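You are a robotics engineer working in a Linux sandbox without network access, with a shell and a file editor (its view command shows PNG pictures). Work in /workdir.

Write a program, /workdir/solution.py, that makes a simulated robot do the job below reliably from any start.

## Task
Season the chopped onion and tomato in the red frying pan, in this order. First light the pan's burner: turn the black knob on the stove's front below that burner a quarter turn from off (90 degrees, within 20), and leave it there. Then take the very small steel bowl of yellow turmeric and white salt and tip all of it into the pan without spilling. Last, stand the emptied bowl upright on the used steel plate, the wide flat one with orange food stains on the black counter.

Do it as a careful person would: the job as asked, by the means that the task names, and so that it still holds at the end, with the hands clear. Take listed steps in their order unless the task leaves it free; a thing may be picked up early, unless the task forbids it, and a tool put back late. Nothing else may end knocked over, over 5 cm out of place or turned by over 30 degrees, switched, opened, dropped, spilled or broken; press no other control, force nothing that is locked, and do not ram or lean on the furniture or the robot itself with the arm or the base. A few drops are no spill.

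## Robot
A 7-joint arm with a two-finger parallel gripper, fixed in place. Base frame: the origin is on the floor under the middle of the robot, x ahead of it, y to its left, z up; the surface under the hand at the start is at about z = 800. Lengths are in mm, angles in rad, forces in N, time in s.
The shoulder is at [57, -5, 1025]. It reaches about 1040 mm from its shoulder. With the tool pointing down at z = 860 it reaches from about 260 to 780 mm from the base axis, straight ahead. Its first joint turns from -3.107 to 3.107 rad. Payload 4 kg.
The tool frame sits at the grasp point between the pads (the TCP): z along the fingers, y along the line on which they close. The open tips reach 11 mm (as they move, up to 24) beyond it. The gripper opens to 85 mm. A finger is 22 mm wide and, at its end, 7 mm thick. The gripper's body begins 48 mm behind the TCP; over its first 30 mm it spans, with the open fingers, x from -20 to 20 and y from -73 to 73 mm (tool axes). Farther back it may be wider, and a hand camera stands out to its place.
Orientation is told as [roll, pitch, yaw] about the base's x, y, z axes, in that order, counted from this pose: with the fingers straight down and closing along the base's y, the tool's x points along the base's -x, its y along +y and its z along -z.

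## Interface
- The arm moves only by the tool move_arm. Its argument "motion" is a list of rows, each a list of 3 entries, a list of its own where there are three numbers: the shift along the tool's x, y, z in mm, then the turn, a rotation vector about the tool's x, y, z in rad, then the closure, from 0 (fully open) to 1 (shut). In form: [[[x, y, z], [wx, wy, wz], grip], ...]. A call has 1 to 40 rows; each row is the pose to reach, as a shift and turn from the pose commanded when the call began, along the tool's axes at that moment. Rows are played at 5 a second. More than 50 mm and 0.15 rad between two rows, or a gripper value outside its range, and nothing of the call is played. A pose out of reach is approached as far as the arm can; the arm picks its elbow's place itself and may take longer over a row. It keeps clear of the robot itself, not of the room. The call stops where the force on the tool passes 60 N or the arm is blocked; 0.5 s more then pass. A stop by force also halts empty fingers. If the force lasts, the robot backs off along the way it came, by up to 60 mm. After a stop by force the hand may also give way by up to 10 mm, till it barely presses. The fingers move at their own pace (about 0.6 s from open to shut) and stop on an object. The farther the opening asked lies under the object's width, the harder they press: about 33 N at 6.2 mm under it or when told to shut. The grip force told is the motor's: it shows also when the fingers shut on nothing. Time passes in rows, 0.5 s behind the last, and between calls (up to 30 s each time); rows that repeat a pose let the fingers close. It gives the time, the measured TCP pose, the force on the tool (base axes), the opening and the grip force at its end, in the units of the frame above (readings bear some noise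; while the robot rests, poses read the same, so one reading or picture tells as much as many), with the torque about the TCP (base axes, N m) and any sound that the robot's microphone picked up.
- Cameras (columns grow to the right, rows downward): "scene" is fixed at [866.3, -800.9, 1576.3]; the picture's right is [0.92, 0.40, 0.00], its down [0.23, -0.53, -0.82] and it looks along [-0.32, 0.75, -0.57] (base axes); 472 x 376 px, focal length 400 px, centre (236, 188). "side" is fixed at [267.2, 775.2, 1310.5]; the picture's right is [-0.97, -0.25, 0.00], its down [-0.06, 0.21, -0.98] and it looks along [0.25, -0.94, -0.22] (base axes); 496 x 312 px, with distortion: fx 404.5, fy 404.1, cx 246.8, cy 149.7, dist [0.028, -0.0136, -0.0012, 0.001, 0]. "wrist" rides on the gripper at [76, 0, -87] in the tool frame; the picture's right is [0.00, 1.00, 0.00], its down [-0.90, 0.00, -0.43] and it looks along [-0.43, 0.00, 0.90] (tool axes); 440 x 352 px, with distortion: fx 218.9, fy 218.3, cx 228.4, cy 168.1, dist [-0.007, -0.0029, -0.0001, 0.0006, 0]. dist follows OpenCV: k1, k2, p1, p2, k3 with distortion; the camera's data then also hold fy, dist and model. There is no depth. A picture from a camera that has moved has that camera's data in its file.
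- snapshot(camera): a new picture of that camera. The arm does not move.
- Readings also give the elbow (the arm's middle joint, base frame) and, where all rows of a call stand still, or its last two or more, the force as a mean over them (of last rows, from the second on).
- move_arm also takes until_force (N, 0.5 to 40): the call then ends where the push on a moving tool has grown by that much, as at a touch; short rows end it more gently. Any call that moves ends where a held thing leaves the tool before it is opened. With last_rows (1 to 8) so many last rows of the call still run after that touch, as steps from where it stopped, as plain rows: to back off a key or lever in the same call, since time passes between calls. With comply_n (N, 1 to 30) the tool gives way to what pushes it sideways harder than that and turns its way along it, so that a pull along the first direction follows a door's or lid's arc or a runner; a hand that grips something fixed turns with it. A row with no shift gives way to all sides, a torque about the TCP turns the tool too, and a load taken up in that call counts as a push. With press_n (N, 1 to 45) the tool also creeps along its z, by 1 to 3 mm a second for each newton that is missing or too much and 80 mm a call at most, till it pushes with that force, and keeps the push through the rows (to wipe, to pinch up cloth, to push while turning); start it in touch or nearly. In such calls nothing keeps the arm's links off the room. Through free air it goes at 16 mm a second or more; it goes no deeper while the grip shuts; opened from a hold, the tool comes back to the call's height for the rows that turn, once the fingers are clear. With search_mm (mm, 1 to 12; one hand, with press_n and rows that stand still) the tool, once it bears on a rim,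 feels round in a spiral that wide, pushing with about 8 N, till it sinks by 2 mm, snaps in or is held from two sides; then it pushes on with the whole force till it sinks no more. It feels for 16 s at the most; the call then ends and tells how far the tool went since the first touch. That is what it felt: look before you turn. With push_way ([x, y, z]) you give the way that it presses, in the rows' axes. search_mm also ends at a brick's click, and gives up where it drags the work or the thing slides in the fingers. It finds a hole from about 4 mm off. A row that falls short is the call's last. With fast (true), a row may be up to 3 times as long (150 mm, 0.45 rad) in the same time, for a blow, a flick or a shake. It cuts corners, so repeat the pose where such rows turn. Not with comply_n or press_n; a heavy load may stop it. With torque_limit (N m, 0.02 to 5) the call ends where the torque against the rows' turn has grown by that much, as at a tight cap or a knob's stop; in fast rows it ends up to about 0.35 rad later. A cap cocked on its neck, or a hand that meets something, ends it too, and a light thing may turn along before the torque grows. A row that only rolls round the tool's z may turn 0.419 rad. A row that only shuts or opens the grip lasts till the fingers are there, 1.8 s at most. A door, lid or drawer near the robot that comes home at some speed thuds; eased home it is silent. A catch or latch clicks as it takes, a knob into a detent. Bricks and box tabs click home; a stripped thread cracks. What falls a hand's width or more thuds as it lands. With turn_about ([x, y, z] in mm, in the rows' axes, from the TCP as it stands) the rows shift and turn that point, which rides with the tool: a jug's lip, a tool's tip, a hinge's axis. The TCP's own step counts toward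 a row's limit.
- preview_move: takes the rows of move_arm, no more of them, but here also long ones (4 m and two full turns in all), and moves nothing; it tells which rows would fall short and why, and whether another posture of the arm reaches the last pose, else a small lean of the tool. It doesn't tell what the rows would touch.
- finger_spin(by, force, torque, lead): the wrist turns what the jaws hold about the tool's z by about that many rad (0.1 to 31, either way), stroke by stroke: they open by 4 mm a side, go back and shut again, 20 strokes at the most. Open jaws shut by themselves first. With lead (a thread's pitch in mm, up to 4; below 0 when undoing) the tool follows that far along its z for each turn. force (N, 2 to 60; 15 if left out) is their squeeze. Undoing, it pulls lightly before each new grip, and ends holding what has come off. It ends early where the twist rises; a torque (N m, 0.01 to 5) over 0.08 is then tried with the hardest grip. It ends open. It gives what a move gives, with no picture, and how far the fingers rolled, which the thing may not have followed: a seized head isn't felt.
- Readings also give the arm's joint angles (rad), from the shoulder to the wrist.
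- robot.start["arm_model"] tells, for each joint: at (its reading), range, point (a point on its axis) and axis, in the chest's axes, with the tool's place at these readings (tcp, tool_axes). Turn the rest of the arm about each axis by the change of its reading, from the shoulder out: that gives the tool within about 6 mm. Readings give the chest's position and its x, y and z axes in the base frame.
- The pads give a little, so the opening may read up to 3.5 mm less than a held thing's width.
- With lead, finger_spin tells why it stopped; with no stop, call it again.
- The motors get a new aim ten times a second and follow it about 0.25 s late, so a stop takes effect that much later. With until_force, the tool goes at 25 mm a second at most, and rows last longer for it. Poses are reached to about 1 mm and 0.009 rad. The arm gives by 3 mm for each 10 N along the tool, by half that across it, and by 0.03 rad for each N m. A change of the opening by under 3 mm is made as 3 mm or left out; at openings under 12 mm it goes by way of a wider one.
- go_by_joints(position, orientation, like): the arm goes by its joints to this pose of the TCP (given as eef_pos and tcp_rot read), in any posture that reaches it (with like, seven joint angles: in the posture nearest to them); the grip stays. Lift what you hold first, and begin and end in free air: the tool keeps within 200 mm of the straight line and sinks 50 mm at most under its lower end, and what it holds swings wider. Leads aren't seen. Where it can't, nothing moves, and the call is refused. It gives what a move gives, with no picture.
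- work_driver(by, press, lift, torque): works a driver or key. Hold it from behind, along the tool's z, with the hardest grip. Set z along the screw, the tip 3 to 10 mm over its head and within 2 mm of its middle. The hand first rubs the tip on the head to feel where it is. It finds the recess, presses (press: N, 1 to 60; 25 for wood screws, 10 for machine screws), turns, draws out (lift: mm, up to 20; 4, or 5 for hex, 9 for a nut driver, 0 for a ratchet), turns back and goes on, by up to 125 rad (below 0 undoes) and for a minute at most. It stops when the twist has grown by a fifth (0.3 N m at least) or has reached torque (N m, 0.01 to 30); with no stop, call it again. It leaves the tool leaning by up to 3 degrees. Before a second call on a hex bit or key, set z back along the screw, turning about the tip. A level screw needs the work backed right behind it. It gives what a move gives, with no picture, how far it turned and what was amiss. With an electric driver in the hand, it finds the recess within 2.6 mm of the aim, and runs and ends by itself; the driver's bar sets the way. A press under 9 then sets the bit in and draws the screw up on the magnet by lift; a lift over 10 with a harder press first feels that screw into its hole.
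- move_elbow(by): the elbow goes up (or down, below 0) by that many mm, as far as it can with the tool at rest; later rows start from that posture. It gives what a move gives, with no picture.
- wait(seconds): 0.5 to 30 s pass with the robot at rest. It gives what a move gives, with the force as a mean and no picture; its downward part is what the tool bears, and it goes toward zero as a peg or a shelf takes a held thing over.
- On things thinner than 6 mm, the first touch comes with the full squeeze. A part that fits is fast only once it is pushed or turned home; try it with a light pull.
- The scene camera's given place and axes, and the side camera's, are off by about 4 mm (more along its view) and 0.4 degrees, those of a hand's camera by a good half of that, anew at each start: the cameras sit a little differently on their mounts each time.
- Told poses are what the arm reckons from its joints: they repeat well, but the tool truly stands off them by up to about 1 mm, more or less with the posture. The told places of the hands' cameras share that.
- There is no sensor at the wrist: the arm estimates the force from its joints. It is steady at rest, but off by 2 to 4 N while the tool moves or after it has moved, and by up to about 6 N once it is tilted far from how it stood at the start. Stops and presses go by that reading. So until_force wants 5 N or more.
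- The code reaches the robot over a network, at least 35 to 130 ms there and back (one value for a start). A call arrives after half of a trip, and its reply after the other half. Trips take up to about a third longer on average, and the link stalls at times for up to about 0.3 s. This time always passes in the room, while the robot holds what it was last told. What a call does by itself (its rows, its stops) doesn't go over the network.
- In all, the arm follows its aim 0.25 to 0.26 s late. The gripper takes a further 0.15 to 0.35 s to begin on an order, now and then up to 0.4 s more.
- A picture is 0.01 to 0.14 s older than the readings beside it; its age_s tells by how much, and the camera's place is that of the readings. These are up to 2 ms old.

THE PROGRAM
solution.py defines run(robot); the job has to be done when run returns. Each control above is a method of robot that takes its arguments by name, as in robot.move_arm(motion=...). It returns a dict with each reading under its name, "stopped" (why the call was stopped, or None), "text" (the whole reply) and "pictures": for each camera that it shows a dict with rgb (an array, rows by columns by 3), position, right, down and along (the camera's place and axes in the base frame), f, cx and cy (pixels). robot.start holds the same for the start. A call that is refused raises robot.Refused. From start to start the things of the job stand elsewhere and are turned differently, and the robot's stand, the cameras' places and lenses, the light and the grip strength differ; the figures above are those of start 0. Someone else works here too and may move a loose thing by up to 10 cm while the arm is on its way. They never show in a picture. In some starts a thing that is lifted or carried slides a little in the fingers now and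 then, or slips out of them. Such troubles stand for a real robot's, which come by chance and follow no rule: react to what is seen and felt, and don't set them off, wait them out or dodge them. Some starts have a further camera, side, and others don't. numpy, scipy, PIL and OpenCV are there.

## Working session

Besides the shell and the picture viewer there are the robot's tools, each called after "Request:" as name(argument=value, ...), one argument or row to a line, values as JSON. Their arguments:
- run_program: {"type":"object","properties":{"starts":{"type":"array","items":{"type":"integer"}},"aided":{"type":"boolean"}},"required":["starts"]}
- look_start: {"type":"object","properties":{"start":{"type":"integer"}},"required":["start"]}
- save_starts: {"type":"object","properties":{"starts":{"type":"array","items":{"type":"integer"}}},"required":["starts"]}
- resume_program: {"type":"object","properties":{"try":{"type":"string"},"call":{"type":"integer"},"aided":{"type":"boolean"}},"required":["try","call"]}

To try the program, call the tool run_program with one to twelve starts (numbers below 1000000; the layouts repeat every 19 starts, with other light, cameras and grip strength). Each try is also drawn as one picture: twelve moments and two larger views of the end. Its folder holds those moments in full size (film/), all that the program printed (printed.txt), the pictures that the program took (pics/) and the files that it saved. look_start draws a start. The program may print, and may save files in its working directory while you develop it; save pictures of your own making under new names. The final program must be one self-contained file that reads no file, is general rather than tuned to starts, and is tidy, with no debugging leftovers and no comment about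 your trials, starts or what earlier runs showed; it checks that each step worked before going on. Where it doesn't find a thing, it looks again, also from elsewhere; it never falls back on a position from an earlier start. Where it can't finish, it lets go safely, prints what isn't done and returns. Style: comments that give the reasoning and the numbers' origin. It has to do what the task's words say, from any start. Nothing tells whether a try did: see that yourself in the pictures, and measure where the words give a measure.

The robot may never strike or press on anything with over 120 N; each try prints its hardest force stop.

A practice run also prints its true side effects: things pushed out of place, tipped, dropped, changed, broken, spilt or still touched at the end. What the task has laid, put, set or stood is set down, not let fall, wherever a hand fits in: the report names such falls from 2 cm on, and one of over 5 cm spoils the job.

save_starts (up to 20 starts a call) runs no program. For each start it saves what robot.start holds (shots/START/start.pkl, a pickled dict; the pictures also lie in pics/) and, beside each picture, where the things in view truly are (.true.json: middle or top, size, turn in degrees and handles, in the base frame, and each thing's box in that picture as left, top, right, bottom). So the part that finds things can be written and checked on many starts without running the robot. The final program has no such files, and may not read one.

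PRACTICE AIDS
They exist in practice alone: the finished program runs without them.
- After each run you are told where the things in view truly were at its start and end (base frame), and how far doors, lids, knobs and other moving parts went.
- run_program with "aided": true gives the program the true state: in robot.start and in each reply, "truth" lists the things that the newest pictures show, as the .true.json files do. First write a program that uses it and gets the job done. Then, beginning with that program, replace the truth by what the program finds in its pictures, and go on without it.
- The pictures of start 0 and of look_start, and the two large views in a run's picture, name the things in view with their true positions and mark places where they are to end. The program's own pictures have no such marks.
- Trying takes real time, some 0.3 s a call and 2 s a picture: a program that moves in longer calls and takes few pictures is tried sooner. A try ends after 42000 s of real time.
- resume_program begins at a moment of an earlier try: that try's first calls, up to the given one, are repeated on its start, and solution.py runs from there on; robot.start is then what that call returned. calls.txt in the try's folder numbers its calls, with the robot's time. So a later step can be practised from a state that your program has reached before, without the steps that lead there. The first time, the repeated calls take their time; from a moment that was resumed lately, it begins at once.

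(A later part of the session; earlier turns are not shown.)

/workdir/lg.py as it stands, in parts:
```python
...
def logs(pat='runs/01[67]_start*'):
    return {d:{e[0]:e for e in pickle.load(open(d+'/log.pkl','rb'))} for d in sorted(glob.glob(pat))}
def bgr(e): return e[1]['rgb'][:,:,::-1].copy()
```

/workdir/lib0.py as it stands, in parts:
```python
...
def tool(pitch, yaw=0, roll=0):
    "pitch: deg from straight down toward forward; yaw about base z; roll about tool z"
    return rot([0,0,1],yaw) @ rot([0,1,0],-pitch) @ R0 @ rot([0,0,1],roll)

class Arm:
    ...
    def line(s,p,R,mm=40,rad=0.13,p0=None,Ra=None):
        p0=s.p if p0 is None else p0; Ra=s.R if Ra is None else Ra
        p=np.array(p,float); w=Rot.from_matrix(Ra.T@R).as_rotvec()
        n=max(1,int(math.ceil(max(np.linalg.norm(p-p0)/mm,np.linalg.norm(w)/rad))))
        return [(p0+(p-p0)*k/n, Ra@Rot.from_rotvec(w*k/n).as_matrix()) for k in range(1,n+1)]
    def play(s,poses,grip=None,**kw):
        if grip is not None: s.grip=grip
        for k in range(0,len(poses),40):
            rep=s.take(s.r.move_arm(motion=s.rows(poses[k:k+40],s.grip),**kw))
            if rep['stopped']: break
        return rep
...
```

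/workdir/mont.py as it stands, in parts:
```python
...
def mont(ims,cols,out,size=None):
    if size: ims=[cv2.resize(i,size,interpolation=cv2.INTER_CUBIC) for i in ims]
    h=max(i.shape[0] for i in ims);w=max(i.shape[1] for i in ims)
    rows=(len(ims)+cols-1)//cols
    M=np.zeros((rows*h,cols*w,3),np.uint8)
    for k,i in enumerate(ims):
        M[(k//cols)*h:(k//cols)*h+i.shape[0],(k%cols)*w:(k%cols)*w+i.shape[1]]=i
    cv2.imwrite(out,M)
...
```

Request:
resume_program(
  try="runs/017_start12",
  call=31,
  aided=true,
)

```text
start 12: the program ran to its end; ended at 275 s after 97 calls; force stops 0; side effects: spice cup tipped; spilled 3 ml or g; something was spilt; picture: runs/018_start12/film.png
truly, at the start (base frame, mm): left burner knob middle [607.0, -50.0, 868.0], turned to 0.0 degrees (shut 0.0, open 180.0); small steel bowl middle [671.0, -166.0, 933.0], turned -90.0 degrees; red frying pan middle [699.0, -4.0, 978.0], turned 155.0 degrees; used steel plate middle [294.0, -380.0, 811.0], turned -87.0 degrees
truly, at the end (base frame, mm): left burner knob middle [607.0, -50.0, 868.0], turned to 82.1 degrees (shut 0.0, open 180.0); small steel bowl middle [658.0, -178.0, 948.0], turned -42.0 degrees; red frying pan middle [699.0, -4.0, 978.0], turned 155.0 degrees; used steel plate middle [294.0, -380.0, 811.0], turned -87.0 degrees; pan support middle [776.0, -46.0, 932.0], turned -90.0 degrees; serving spoon middle [520.0, -300.0, 811.0], turned 86.0 degrees; right burner knob middle [607.0, -394.0, 868.0], turned to -0.0 degrees (shut 0.0, open 180.0); pan support middle [776.0, -390.0, 932.0], turned -90.0 degrees; black cooking pot middle [774.0, -407.0, 1002.0], turned -20.0 degrees; steel pot lid middle [774.0, -407.0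, 1074.0], turned -90.0 degrees; wooden spatula middle [350.0, 21.0, 804.0], turned -90.0 degrees
truly, parts that move: left burner knob turns from 0 (shut) to 180 (open) degrees: 0 at the start, 0 to 82.4 on the way, 82.1 at the end; right burner knob turns from 0 (shut) to 180 (open) degrees: 0 at the start, 0 to 0 on the way, -0 at the end
 [946.0, 1011.0], 'handles': [[578.0, 52.0, 996.0]]}, {'name': 'used steel plate', 'centre': [294.0, -380.0, 811.0], 'size': [238.0, 238.0, 21.0], 'yaw': -87.0, 'tilt': 0, 'foot_top_z': [800.0, 821.0]}, {'name': 'pan support', 'centre': [776.0, -46.0, 932.0], 'size': [222.0, 222.0, 28.0], 'yaw': -90.0, 'tilt': 0, 'foot_top_z': [917.0, 946.0]}, {'name': 'serving spoon', 'centre': [520.0, -300.0, 811.0], 'size': [268.0, 57.0, 21.0], 'yaw': 86.0, 'tilt': 0, 'foot_top_z': [800.0, 822.0], 'handles': [[517.0, -337.0, 810.0]]}, {'name': 'brass burner cap', 'centre': [776.0, -390.0, 933.0], 'size': [72.0, 72.0, 9.0], 'yaw': -90.0, 'tilt': 0, 'foot_top_z': [928.0, 937.0]}, {'name': 'right burner knob', 'centre': [607.0, -394.0, 868.0], 'handles': [[596.0, -394.0, 868.0]], 'moves': 'turns', 'axis': [-1.0, 0.0, 0.0], 'pivot': [617.0, -394.0, 868.0], 'now': 0.0, 'shut_open': [0.0, 180.0]}, {'name': 'pan support', 'centre': [776.0, -390.0, 932.0], 'size': [222.0, 222.0, 28.0], 'yaw': -90.0, 'tilt': 0, 'foot_top_z': [917.0, 946.0]}, {'name': 'black cooking pot', 'centre': [774.0, -407.0, 1002.0], 'size': [230.0, 156.0, 112.0], 'yaw': -20.0, 'tilt': 0, 'foot_top_z': [946.0, 1058.0], 'handles': [[674.0, -371.0, 1045.0], [874.0, -443.0, 1045.0]]}, {'name': 'steel pot lid', 'centre': [774.0, -407.0, 1074.0], 'size': [154.0, 154.0, 42.0], 'yaw': -90.0, 'tilt': 0, 'foot_top_z': [1053.0, 1095.0], 'handles': [[774.0, -407.0, 1090.0]]}, {'name': 'wooden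 spatula', 'centre': [350.0, 21.0, 804.0], 'size': [262.0, 47.0, 8.0], 'yaw': -90.0, 'tilt': 0, 'foot_top_z': [800.0, 808.0], 'handles': [[350.0, 85.0, 804.0]]}], 'pictures': {}}

GRIP -2 4 1 39.6
g (1, [-10, 0, 13]) 68.8; up (1, [-10, 0, 13]) 68.8; wait (1, [-10, 0, 12]) 68.8; wait (1, [-10, 0, 12]) 68.8; wait (1, [-10, 0, 12]) 68.8; mv (1, [-11, 1, 13]) 68.8; mv (1, [-11, 0, 12]) 68.4; mv (2, [-11, 1, 12]) 68.4; mv (4, [-12, 1, 12]) 67.6; mv (8, [-11, 2, 11]) 66.9; 
GRIP -6 0 1 40.3
g (1, [-7, 1, 6]) 67.6; up (1, [-7, 1, 6]) 67.6; wait (1, [-7, 0, 6]) 67.6; wait (1, [-7, 0, 6]) 67.6; wait (1, [-7, 0, 6]) 67.6; mv (2, [-6, 1, 6]) 67.6; mv (1, [-7, 0, 5]) 67.6; mv (1, [-7, 1, 5]) 67.6; mv (1, [-7, 1, 5]) 67.6; mv (1, [-7, 0, 6]) 67.6; 
GRIP -2 4 0.245 18.5
g (0, [-11, 1, 12]) 67.6; up (0, [-11, 0, 13]) 67.6; wait (0, [-11, 0, 13]) 67.6; wait (0, [-11, 0, 13]) 67.6; wait (0, [-11, 0, 13]) 67.6; mv (8, [-13, 2, 13]) 66.3; mv (12, [-12, 3, 12]) 65.5; mv (78, [-25, 4, 18]) 64.0; mv (77, [-22, 3, 13]) 64.0; mv (77, [-23, 2, 12]) 64.0;
```

```bash
cd /workdir; grep -o "'text': '[^']*'" runs/018_start12/printed.txt | head -1 | cut -c1-600; cat > e11.py <<'E'
def run(robot):
    a=Arm(robot)
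    def tb():
        r=robot.snapshot(camera='wrist'); return [t for t in r['truth'] if t['name']=='small steel bowl'][0]
    def go(p,R,grip=None,mm=15): a.play(a.line(p,R,mm),grip)
    home=np.array(tb()['centre'])+[0,0,15.]
    for rep in range(2):
     for dz,back,off in ((-2,4,0),(-2,4,11.25),(-6,0,0),(-6,0,11.25),(-2,-4,0),(-2,-4,11.25),(-6,6,0),(-6,6,11.25),(2,0,11.25)):
        go(a.p-a.R[:,2]*40,a.R,0)
        t=tb(); b=np.array(t['centre'])+[0,0,15]
        yaw=22+((t['yaw']+off-22+11.25)%22.5-11.25); R=tool(55,yaw,180)
        G=b+[0,0,dz]-R[:,2]*back
        go(G-R[:,2]*35,R,0); go(G,R,0,8); go(G,R,1); print('\n',dz,back,off,'yaw',round(yaw),a.rep['finger_force'],a.rep['finger_gap'],end=': ')
        G=home+[0,0,dz]-R[:,2]*back
        go(G+[-10,-10,25],R,mm=8)
        for i in range(4):
            L=a.line(G+[-60,-20,90],R,20)+a.line(G+[-10,-10,25],R,20,p0=G+[-60,-20,90]); a.play(L*2)
            t=tb(); print(t['tilt'],a.rep['finger_gap'],end='; ')
            if t['tilt']>10: break
        print(np.round(a.R.T@(np.array(t['centre'])-a.p)).astype(int).tolist(),end='')
        go(G+[0,0,10],R); a.play(a.line(G-[0,0,5],R,2),until_force=6); go(a.p,R,0)
E
cat lib0.py e11.py > solution.py
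```

```text
'text': 'every row is in reach'
```

Request:
resume_program(
  try="runs/017_start12",
  call=31,
  aided=true,
)

```text
start 12: the program ran to its end; ended at 567 s after 299 calls; force stops 0; side effects: none; picture: runs/019_start12/film.png
truly, at the start (base frame, mm): left burner knob middle [607.0, -50.0, 868.0], turned to 0.0 degrees (shut 0.0, open 180.0); small steel bowl middle [671.0, -166.0, 933.0], turned -90.0 degrees; red frying pan middle [699.0, -4.0, 978.0], turned 155.0 degrees; used steel plate middle [294.0, -380.0, 811.0], turned -87.0 degrees
truly, at the end (base frame, mm): left burner knob middle [607.0, -50.0, 868.0], turned to 82.1 degrees (shut 0.0, open 180.0); small steel bowl middle [670.0, -166.0, 932.0], turned -78.0 degrees; red frying pan middle [699.0, -4.0, 978.0], turned 155.0 degrees; used steel plate middle [294.0, -380.0, 811.0], turned -87.0 degrees; pan support middle [776.0, -46.0, 932.0], turned -90.0 degrees; serving spoon middle [520.0, -300.0, 811.0], turned 86.0 degrees; pan support middle [776.0, -390.0, 932.0], turned -90.0 degrees; right burner knob middle [607.0, -394.0, 868.0], turned to 0.0 degrees (shut 0.0, open 180.0); black cooking pot middle [774.0, -407.0, 1002.0], turned -20.0 degrees; steel pot lid middle [774.0, -407.0, 1074.0], turned -90.0 degrees; wooden spatula middle [350.0, 21.0, 804.0], turned -90.0 degrees
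truly, parts that move: left burner knob turns from 0 (shut) to 180 (open) degrees: 0 at the start, 0 to 82.1 on the way, 82.1 at the end; right burner knob turns from 0 (shut) to 180 (open) degrees: 0 at the start, 0 to 0 on the way, 0 at the end

 -2 4 0 yaw 22 39.8 68.4: 0 68.4; 0 68.4; 2 68.4; 1 68.4; [-12, 0, 12]
 -2 4 11.25 yaw 14 40.5 67.3: 8 66.3; 12 65.5; [-11, 3, 8]
 -6 0 0 yaw 22 40.8 68.0: 9 67.3; 9 67.3; 11 66.3; [-10, 3, 4]
 -6 0 11.25 yaw 15 40.4 66.9: 8 66.3; 10 65.5; 10 65.5; 14 65.2; [-6, 3, -4]
 -2 -4 0 yaw 22 40.7 68.4: 3 68.4; 3 68.4; 3 68.4; 3 68.4; [-10, 0, 4]
 -2 -4 11.25 yaw 11 39.8 67.3: 4 66.9; 7 66.3; 7 66.3; 7 66.3; [-11, 2, 4]
 -6 6 0 yaw 22 39.9 68.4: 2 68.4; 5 68.0; 5 68.0; 5 68.0; [-7, 1, 11]
 -6 6 11.25 yaw 15 40.5 66.9: 4 66.9; 6 66.3; 11 65.5; [-5, 3, 9]
 2 0 11.25 yaw 13 40.2 66.9: 4 66.9; 4 66.9; 3 66.9; 7 66.3; [-14, 3, 10]
 -2 4 0 yaw 24 40.4 68.4: 3 68.4; 3 68.4; 4 68.0; 5 68.0; [-12, 1, 11]
 -2 4 11.25 yaw 19 41.6 67.3: 4 66.9; 8 66.3; 10 65.9; 12 65.5; [-11, 3, 8]
 -6 0 0 yaw 28 40.4 68.4: 7 67.6; 7 67.6; 8 67.6; 7 67.6; [-10, 2, 7]
 -6 0 11.25 yaw 19 40.1 66.9: 8 65.9; 8 65.9; 8 65.9; 8 65.9; [-7, 2, 3]
 -2 -4 0 yaw 28 40.1 68.4: 4 68.4; 6 67.6; 6 67.6; 6 67.6; [-11, 3, 5]
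 -2 -4 11.25 yaw 19 39.9 67.3: 5 66.9; 8 66.3; 8 66.3; 8 66.3; [-12, -1, 3]
 -6 6 0 yaw 30 39.3 68.4: 6 66.9; 6 66.9; 8 66.3; 8 66.3; [-6, -1, 8]
 -6 6 11.25 yaw 27 37.7 67.3: 0 67.3; 5 66.9; 5 66.9; 7 66.3; [-7, 2, 10]
 2 0 11.25 yaw 25 41.1 67.3: 1 67.3; 1 67.3; 1 67.3; 5 66.9; [-14, 1, 10]
```

```bash
cd /workdir; ls; cat lib0.py; cat kin.py; cat cam.py
```

```text
burn.py
cam.py
e1.py
e10.py
e11.py
e2.py
e3.py
e4.py
e5.py
e6.py
e7.py
e8.py
e9.py
kin.py
lg.py
lib0.py
m1.py
mont.py
pics
runs
shots
solution.py
start0
tools_sum.py
v
import math, pickle
import numpy as np, cv2
from scipy.spatial.transform import Rotation as Rot

R0 = np.diag([-1.0, 1.0, -1.0])
def rpy_to_R(rpy): return Rot.from_euler('xyz', rpy).as_matrix() @ R0
def R_to_rpy(R): return Rot.from_matrix(R @ R0.T).as_euler('xyz')
def rot(axis, deg):
    a=np.array(axis,float); return Rot.from_rotvec(a/np.linalg.norm(a)*math.radians(deg)).as_matrix()
def tool(pitch, yaw=0, roll=0):
    "pitch: deg from straight down toward forward; yaw about base z; roll about tool z"
    return rot([0,0,1],yaw) @ rot([0,1,0],-pitch) @ R0 @ rot([0,0,1],roll)

class Arm:
    def __init__(s, robot):
        s.r=robot; s.grip=0.0; s.take(robot.start); s.n=0
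    def take(s, rep):
        s.rep=rep; s.p=np.array(rep['eef_pos'],float); s.R=rpy_to_R(rep['tcp_rot']); return rep
    def rows(s, poses, grip):
        return [[(s.R.T@(p-s.p)).tolist(), Rot.from_matrix(s.R.T@R).as_rotvec().tolist(), grip] for p,R in poses]
    def line(s,p,R,mm=40,rad=0.13,p0=None,Ra=None):
        p0=s.p if p0 is None else p0; Ra=s.R if Ra is None else Ra
        p=np.array(p,float); w=Rot.from_matrix(Ra.T@R).as_rotvec()
        n=max(1,int(math.ceil(max(np.linalg.norm(p-p0)/mm,np.linalg.norm(w)/rad))))
        return [(p0+(p-p0)*k/n, Ra@Rot.from_rotvec(w*k/n).as_matrix()) for k in range(1,n+1)]
    def play(s,poses,grip=None,**kw):
        if grip is not None: s.grip=grip
        for k in range(0,len(poses),40):
            rep=s.take(s.r.move_arm(motion=s.rows(poses[k:k+40],s.grip),**kw))
            if rep['stopped']: break
        return rep
    def go(s,p,R=None,grip=None,mm=40,rad=0.13,**kw):
        R=s.R if R is None else R
        rep=s.play(s.line(p,R,mm,rad),grip,**kw)
        print('go',np.round(p),'err',np.round(s.p-p,1),round(np.linalg.norm(Rot.from_matrix(s.R.T@R).as_rotvec()),3),'stop',rep['stopped'],'q',rep['joint angles'],'F',rep['force'],'gap',rep['finger_gap'])
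        return rep
    def snap(s,cam,name=None):
        rep=s.r.snapshot(camera=cam); pic=rep['pictures'][cam]
        if name: pickle.dump(pic,open(name+'.pkl','wb'))
        return pic
from lib0 import *
from scipy.optimize import least_squares
class Kin:
    def __init__(s,start):
        m=start['arm_model']; s.at=np.array(m['at']); s.rng=np.array(m['range'])
        C=np.array(start['chest axes']).T; c=np.array(start['chest position'])
        s.pt=np.array(m['point'])@C.T+c; s.ax=np.array(m['axis'])@C.T; s.ax/=np.linalg.norm(s.ax,axis=1)[:,None]
        s.tcp=C@np.array(m['tcp'])+c; s.Rt=C@np.array(m['tool_axes']).T
    def fk(s,q):
        R=np.eye(3);t=np.zeros(3);pts=[];axs=[]
        Rs=Rot.from_rotvec(s.ax*(np.array(q)-s.at)[:,None]).as_matrix()
        for i in range(7):
            pts.append(R@s.pt[i]+t);axs.append(R@s.ax[i])
            t=t+R@(s.pt[i]-Rs[i]@s.pt[i]);R=R@Rs[i]
        return R@s.tcp+t,R@s.Rt,np.array(pts),np.array(axs)
    def ik(s,p,R,q0,w=0.02,ref=None):
        ref=np.array(q0 if ref is None else ref)
        def f(q):
            P,Q,_,_=s.fk(q); return np.r_[(P-p)/100,Rot.from_matrix(Q@R.T).as_rotvec()*2,w*(q-ref)]
        r=least_squares(f,np.clip(q0,s.rng[:,0]+.011,s.rng[:,1]-.011),bounds=(s.rng[:,0]+.01,s.rng[:,1]-.01))
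        P,Q,pts,_=s.fk(r.x)
        return r.x,np.linalg.norm(P-p),np.linalg.norm(Rot.from_matrix(Q@R.T).as_rotvec()),pts
if __name__=='__main__':
    np.set_printoptions(precision=2,suppress=True,linewidth=160)
    K=Kin(pickle.load(open('shots/0/start.pkl','rb')))
    for s in range(19): print(s,pickle.load(open(f'shots/{s}/start.pkl','rb'))['joint angles'])
    print(K.fk([-0.574, 0.365, -0.339, 1.922, -0.682, 0.154, -2.203])[0], K.fk([-0.962, 1.091, -1.484, 2.529, -0.688, -1.29, -1.922])[0])
    for kx in (596,646):
      for t in (0,10,20,30):
        q=np.array([0,.8,0,2.2,0,-1.5,0.])
        for th in (0,45,90):
            R=rot([-1,0,0],th)@tool(90-t,0,180)
            q,e,er,pts=K.ik(np.array([kx,0,868.]),R,q)
            print(kx,t,th,q,round(e,1),round(er,3),pts[3].round(),pts[5].round())
import numpy as np, cv2, json, pickle
class Cam:
    def __init__(s,pic):
        s.rgb=pic.get('rgb'); s.c=np.array(pic['position'],float)
        s.A=np.array([pic['right'],pic['down'],pic['along']],float)
        s.f=np.array([pic['f'],pic.get('fy',pic['f'])]); s.c0=np.array([pic['cx'],pic['cy']]); s.d=np.array(pic.get('dist',[0]*5),float)
    def distort(s,x,y):
        k1,k2,p1,p2,k3=s.d; r2=np.minimum(x*x+y*y,3); g=1+r2*(k1+r2*(k2+r2*k3))
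        return x*g+2*p1*x*y+p2*(r2+2*x*x), y*g+p1*(r2+2*y*y)+2*p2*x*y
    def px(s,P):
        v=(np.asarray(P,float)-s.c)@s.A.T; z=np.maximum(v[...,2],1e-3)
        return np.stack(s.distort(v[...,0]/z,v[...,1]/z),-1)*s.f+s.c0-0.5
    def ray(s,uv):
        t=(np.asarray(uv,float)+0.5-s.c0)/s.f; n=t.copy()
        for _ in range(6): n=n+t-np.stack(s.distort(n[...,0],n[...,1]),-1)
        d=np.concatenate([n,np.ones(n.shape[:-1]+(1,))],-1)@s.A
        return d/np.linalg.norm(d,axis=-1,keepdims=True)
def load(png):
    d=json.load(open(png[:-4]+'.json')); d['rgb']=cv2.imread(png)[:,:,::-1].copy(); return d
def warp(c,P):
    uv=c.px(P).astype(np.float32); return cv2.remap(c.rgb,uv[...,0],uv[...,1],cv2.INTER_CUBIC)
```

```bash
cd /workdir; cat m1.py; cat mont.py lg.py; ls runs | tail -30
```

```text
TR={}
def truth(rep,name):
    for t in rep.get('truth',[]): TR[t['name']]=t
    return TR.get(name)
UP=np.array([0,0,1.])
def flat(deg): return np.array([math.cos(math.radians(deg)),math.sin(math.radians(deg)),0])
HAND=np.array([(0,45,0,14),(0,-45,0,14),(0,50,-25,16),(0,-50,-25,16),(0,55,-60,22),(0,-55,-60,22),(0,50,-90,22),(0,-50,-90,22),(0,0,-110,42),(0,0,-150,46),(0,0,-200,46),(0,0,-250,46),(0,0,-309,55),(88,0,-103,24),(65,25,-180,24),(65,-25,-180,24),(-45,0,-120,30)],float)
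def run(robot):
    a=Arm(robot); K=Kin(robot.start); log=[]
    def snap(tag):
        r=robot.snapshot(camera='wrist'); truth(r,''); log.append((tag,r['pictures']['wrist'],r['truth'],a.p,a.R)); pickle.dump(log,open('log.pkl','wb')); return r
    def go(p,R=None,grip=None,mm=40,**kw):
        R=a.R if R is None else R; rep=a.play(a.line(p,R,mm),grip,**kw); chk(p,R); return rep
    def chk(p,R):
        e=np.linalg.norm(a.p-p)
        if a.rep['stopped'] or e>3: print('  !!',np.round(p),'err',round(e,1),a.rep['stopped'],a.rep['joint angles'],a.rep['finger_gap'],a.rep['time_s'],[l for l in a.rep['text'].split('\n') if 'heard' in l])
    def joints(p,R,seed):
        q,e,er,_=K.ik(np.array(p,float),R,np.array(seed,float))
        a.take(robot.go_by_joints(position=list(map(float,p)),orientation=R_to_rpy(R).tolist(),like=q.tolist())); chk(p,R)
    def getpan():
        t=TR['red frying pan']; c=np.array(t['centre'])-85*flat(t['yaw']); c[2]=1000; return c
    def bowl(tag): t=TR['small steel bowl']; print(tag,t['tilt'],np.round(a.R.T@(np.array(t['centre'])-a.p)).astype(int).tolist(),a.rep['finger_gap'],end='; ')
    truth(robot.start,''); k=np.array(TR['left burner knob']['pivot'])+[6,0,0]; pan=getpan()
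    joints(pan+[-230,-70,190],tool(35,0,180),[0,.1,0,1.7,0,1,0]); snap('s1')
    go(pan+[-190,30,180],tool(40,0,180)); snap('s2')
    joints(k+[-150,-40,290],tool(30,5,0),[-.3,.1,-.3,1.7,0,1,-2.9])
    go(k+[-110,-45,90],tool(40,5,0)); snap('k1')
    go(k+[-90,0,40],tool(45,0,0)); snap('k2')
    go(k+[-65,0,15],tool(48,0,0)); snap('k3')
    Rk=tool(55,0,0); G=k+[-19,0,2]-Rk@np.array([-11,0,23.])
    go(G+[-22,0,8],tool(50,0,0),grip=.65); go(G,Rk,mm=8); go(a.p,grip=1.0)
    at=lambda t:(k+rot([-1,0,0],t)@(G-k),rot([-1,0,0],t)@Rk)
    a.p,a.R=at(0); a.play([at(t) for t in np.linspace(0,90,19)[1:]]); p,R=at(90); chk(p,R)
    go(a.p,grip=.75); go(p+[-26,0,0],R,mm=10); go(p+[-35,-5,30],rot([-1,0,0],60)@tool(50),mm=15)
    go(k+[-90,0,45],tool(45,0,0),grip=0); snap('k4')
    go(k+[-110,-45,90],tool(40,5,0)); go(k+[-150,-40,290],tool(30,5,0))
    joints(pan+[-230,-70,190],tool(35,0,180),[0,.1,0,1.7,0,1,0]); snap('b0')
    Rg=tool(55,25,180); t=Rg[:,2]
    def getb(): b=np.array(TR['small steel bowl']['centre'])+[0,0,15]; return b
    for tries in range(4):
        b=getb(); go(b-t*70+[0,0,90],tool(35,25,180),grip=0); snap('b1'); b=getb()
        go(b-t*60+[0,0,30],tool(48,25,180)); snap('b2'); b=getb()
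        go(b-t*50,Rg); snap('b3'); b2=getb()
        if np.linalg.norm(b2-b)>3: print('bowl moved',b,b2); continue
        go(b-t*4-[0,0,2],Rg,mm=10); snap('b4')
        if np.linalg.norm(getb()-b)>3: print('bowl moved late',b,getb()); go(b-t*50); continue
        go(a.p,grip=1); snap('h0'); bowl('grip')
        go(a.p+[-10,-8,30],mm=8); snap('h1'); bowl('lift')
        if a.rep['finger_gap']>50: break
    go(a.p+[0,0,85],mm=15); snap('h2'); bowl('high'); pan=getpan()
    def pose(T):
        d=flat(25-40); Q=rot(np.cross(UP,d),T); R=Q@Rg
        Y=rot(UP,25-math.degrees(math.atan2(R[1,2],R[0,2]))); R=Y@R; lip=Y@Q@(d*34)
        low=min((HAND[:,:3]@R.T)[:,2]-HAND[:,3]); 
        return pan+[-lip[0],-lip[1],max(55,15-low)],R
    go(*pose(0),mm=20); snap('h3'); bowl('over')
    a.play([pose(x) for x in np.r_[np.arange(3,70,3.5),np.arange(70,131,3)]]); chk(*pose(130)); robot.wait(seconds=1); snap('p1'); bowl('tipped')
    a.play([pose(x) for x in np.linspace(130,0,33)[1:]]); chk(*pose(0)); snap('p2'); bowl('back')
    robot.snapshot(camera='scene')
    pl=np.array(TR['used steel plate']['centre']); 
    def yawfor(pl):
        best=[]
        for y in range(-130,111,5):
            w=pl+[0,0,26]-tool(55,y,180)[:,2]*309; best.append((abs(np.linalg.norm(w-[57,-5,1025])-450)+.3*abs(y-25)+(1000 if y<-60 else 0),y))
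        return min(best)[1]
    y=yawfor(pl); Rp=tool(55,y,180)
    go([pl[0]*.3+pan[0]*.7-120,pl[1]*.5-30,1080],tool(55,(y+25)/2,180),mm=25); snap('t0'); bowl('mid')
    go(np.r_[pl[:2]-flat(y)[:2]*60,1000],Rp,mm=25); snap('t1'); bowl('t1'); pl=np.array(TR['used steel plate']['centre'])
    go(np.r_[pl[:2]-flat(y)[:2]*20,900],Rp,mm=25); snap('t2'); pl=np.array(TR['used steel plate']['centre'])
    go(np.r_[pl[:2],855],Rp,mm=15); snap('t3'); bowl('t3')
    a.play(a.line(np.r_[pl[:2],825],Rp,2),until_force=6); print('touch',a.p[2],end='; '); snap('t4'); bowl('down')
    go(a.p,grip=0); go(a.p-Rp[:,2]*50+[0,0,10],mm=12); snap('e1'); go(a.p+[0,0,90],tool(40,y,180)); snap('e2'); bowl('end')
import cv2,sys,numpy as np
def mont(ims,cols,out,size=None):
    if size: ims=[cv2.resize(i,size,interpolation=cv2.INTER_CUBIC) for i in ims]
    h=max(i.shape[0] for i in ims);w=max(i.shape[1] for i in ims)
    rows=(len(ims)+cols-1)//cols
    M=np.zeros((rows*h,cols*w,3),np.uint8)
    for k,i in enumerate(ims):
        M[(k//cols)*h:(k//cols)*h+i.shape[0],(k%cols)*w:(k%cols)*w+i.shape[1]]=i
    cv2.imwrite(out,M)
if __name__=='__main__':
    out=sys.argv[1];cols=int(sys.argv[2]);sc=float(sys.argv[3])
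    ims=[]
    for f in sys.argv[4:]:
        i=cv2.imread(f); i=cv2.resize(i,None,fx=sc,fy=sc,interpolation=cv2.INTER_CUBIC)
        cv2.putText(i,f[-32:],(3,12),0,0.4,(0,255,255),1); ims.append(i)
    mont(ims,cols,out)
import pickle,glob,cv2,numpy as np
from mont import mont
def logs(pat='runs/01[67]_start*'):
    return {d:{e[0]:e for e in pickle.load(open(d+'/log.pkl','rb'))} for d in sorted(glob.glob(pat))}
def bgr(e): return e[1]['rgb'][:,:,::-1].copy()
002_start0
003_start6
004_start6
005_start6
006_start6
007_start6
008_start6
009_start6
010_start6
011_start6
012_start6
013_start6
014_start6
015_start6
016_start0
016_start1
016_start10
017_start12
017_start13
017_start2
017_start3
017_start4
017_start5
017_start7
017_start8
017_start9
018_start12
019_start12
```

```bash
cd /workdir; python3 - <<'E'
from lg import *
L=logs()
ks=list(L)
ims=[bgr(L[ks[0]][t]) for t in ['s1','s2','k1','k2','k3','k4','b0','b1','b2','b3','b4','h0']]
mont(ims,4,'v/a.png')
ims=[bgr(L[ks[0]][t]) for t in ['h1','h2','h3','p1','p2','t0','t1','t2','t3','t4','e1','e2']]
mont(ims,4,'v/b.png')
E
python3 mont.py v/c.png 3 1.3 start0/pics/000_scene.png start0/pics/000_wrist.png start0/pics/000_side.png
```

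```text
(no output)
```

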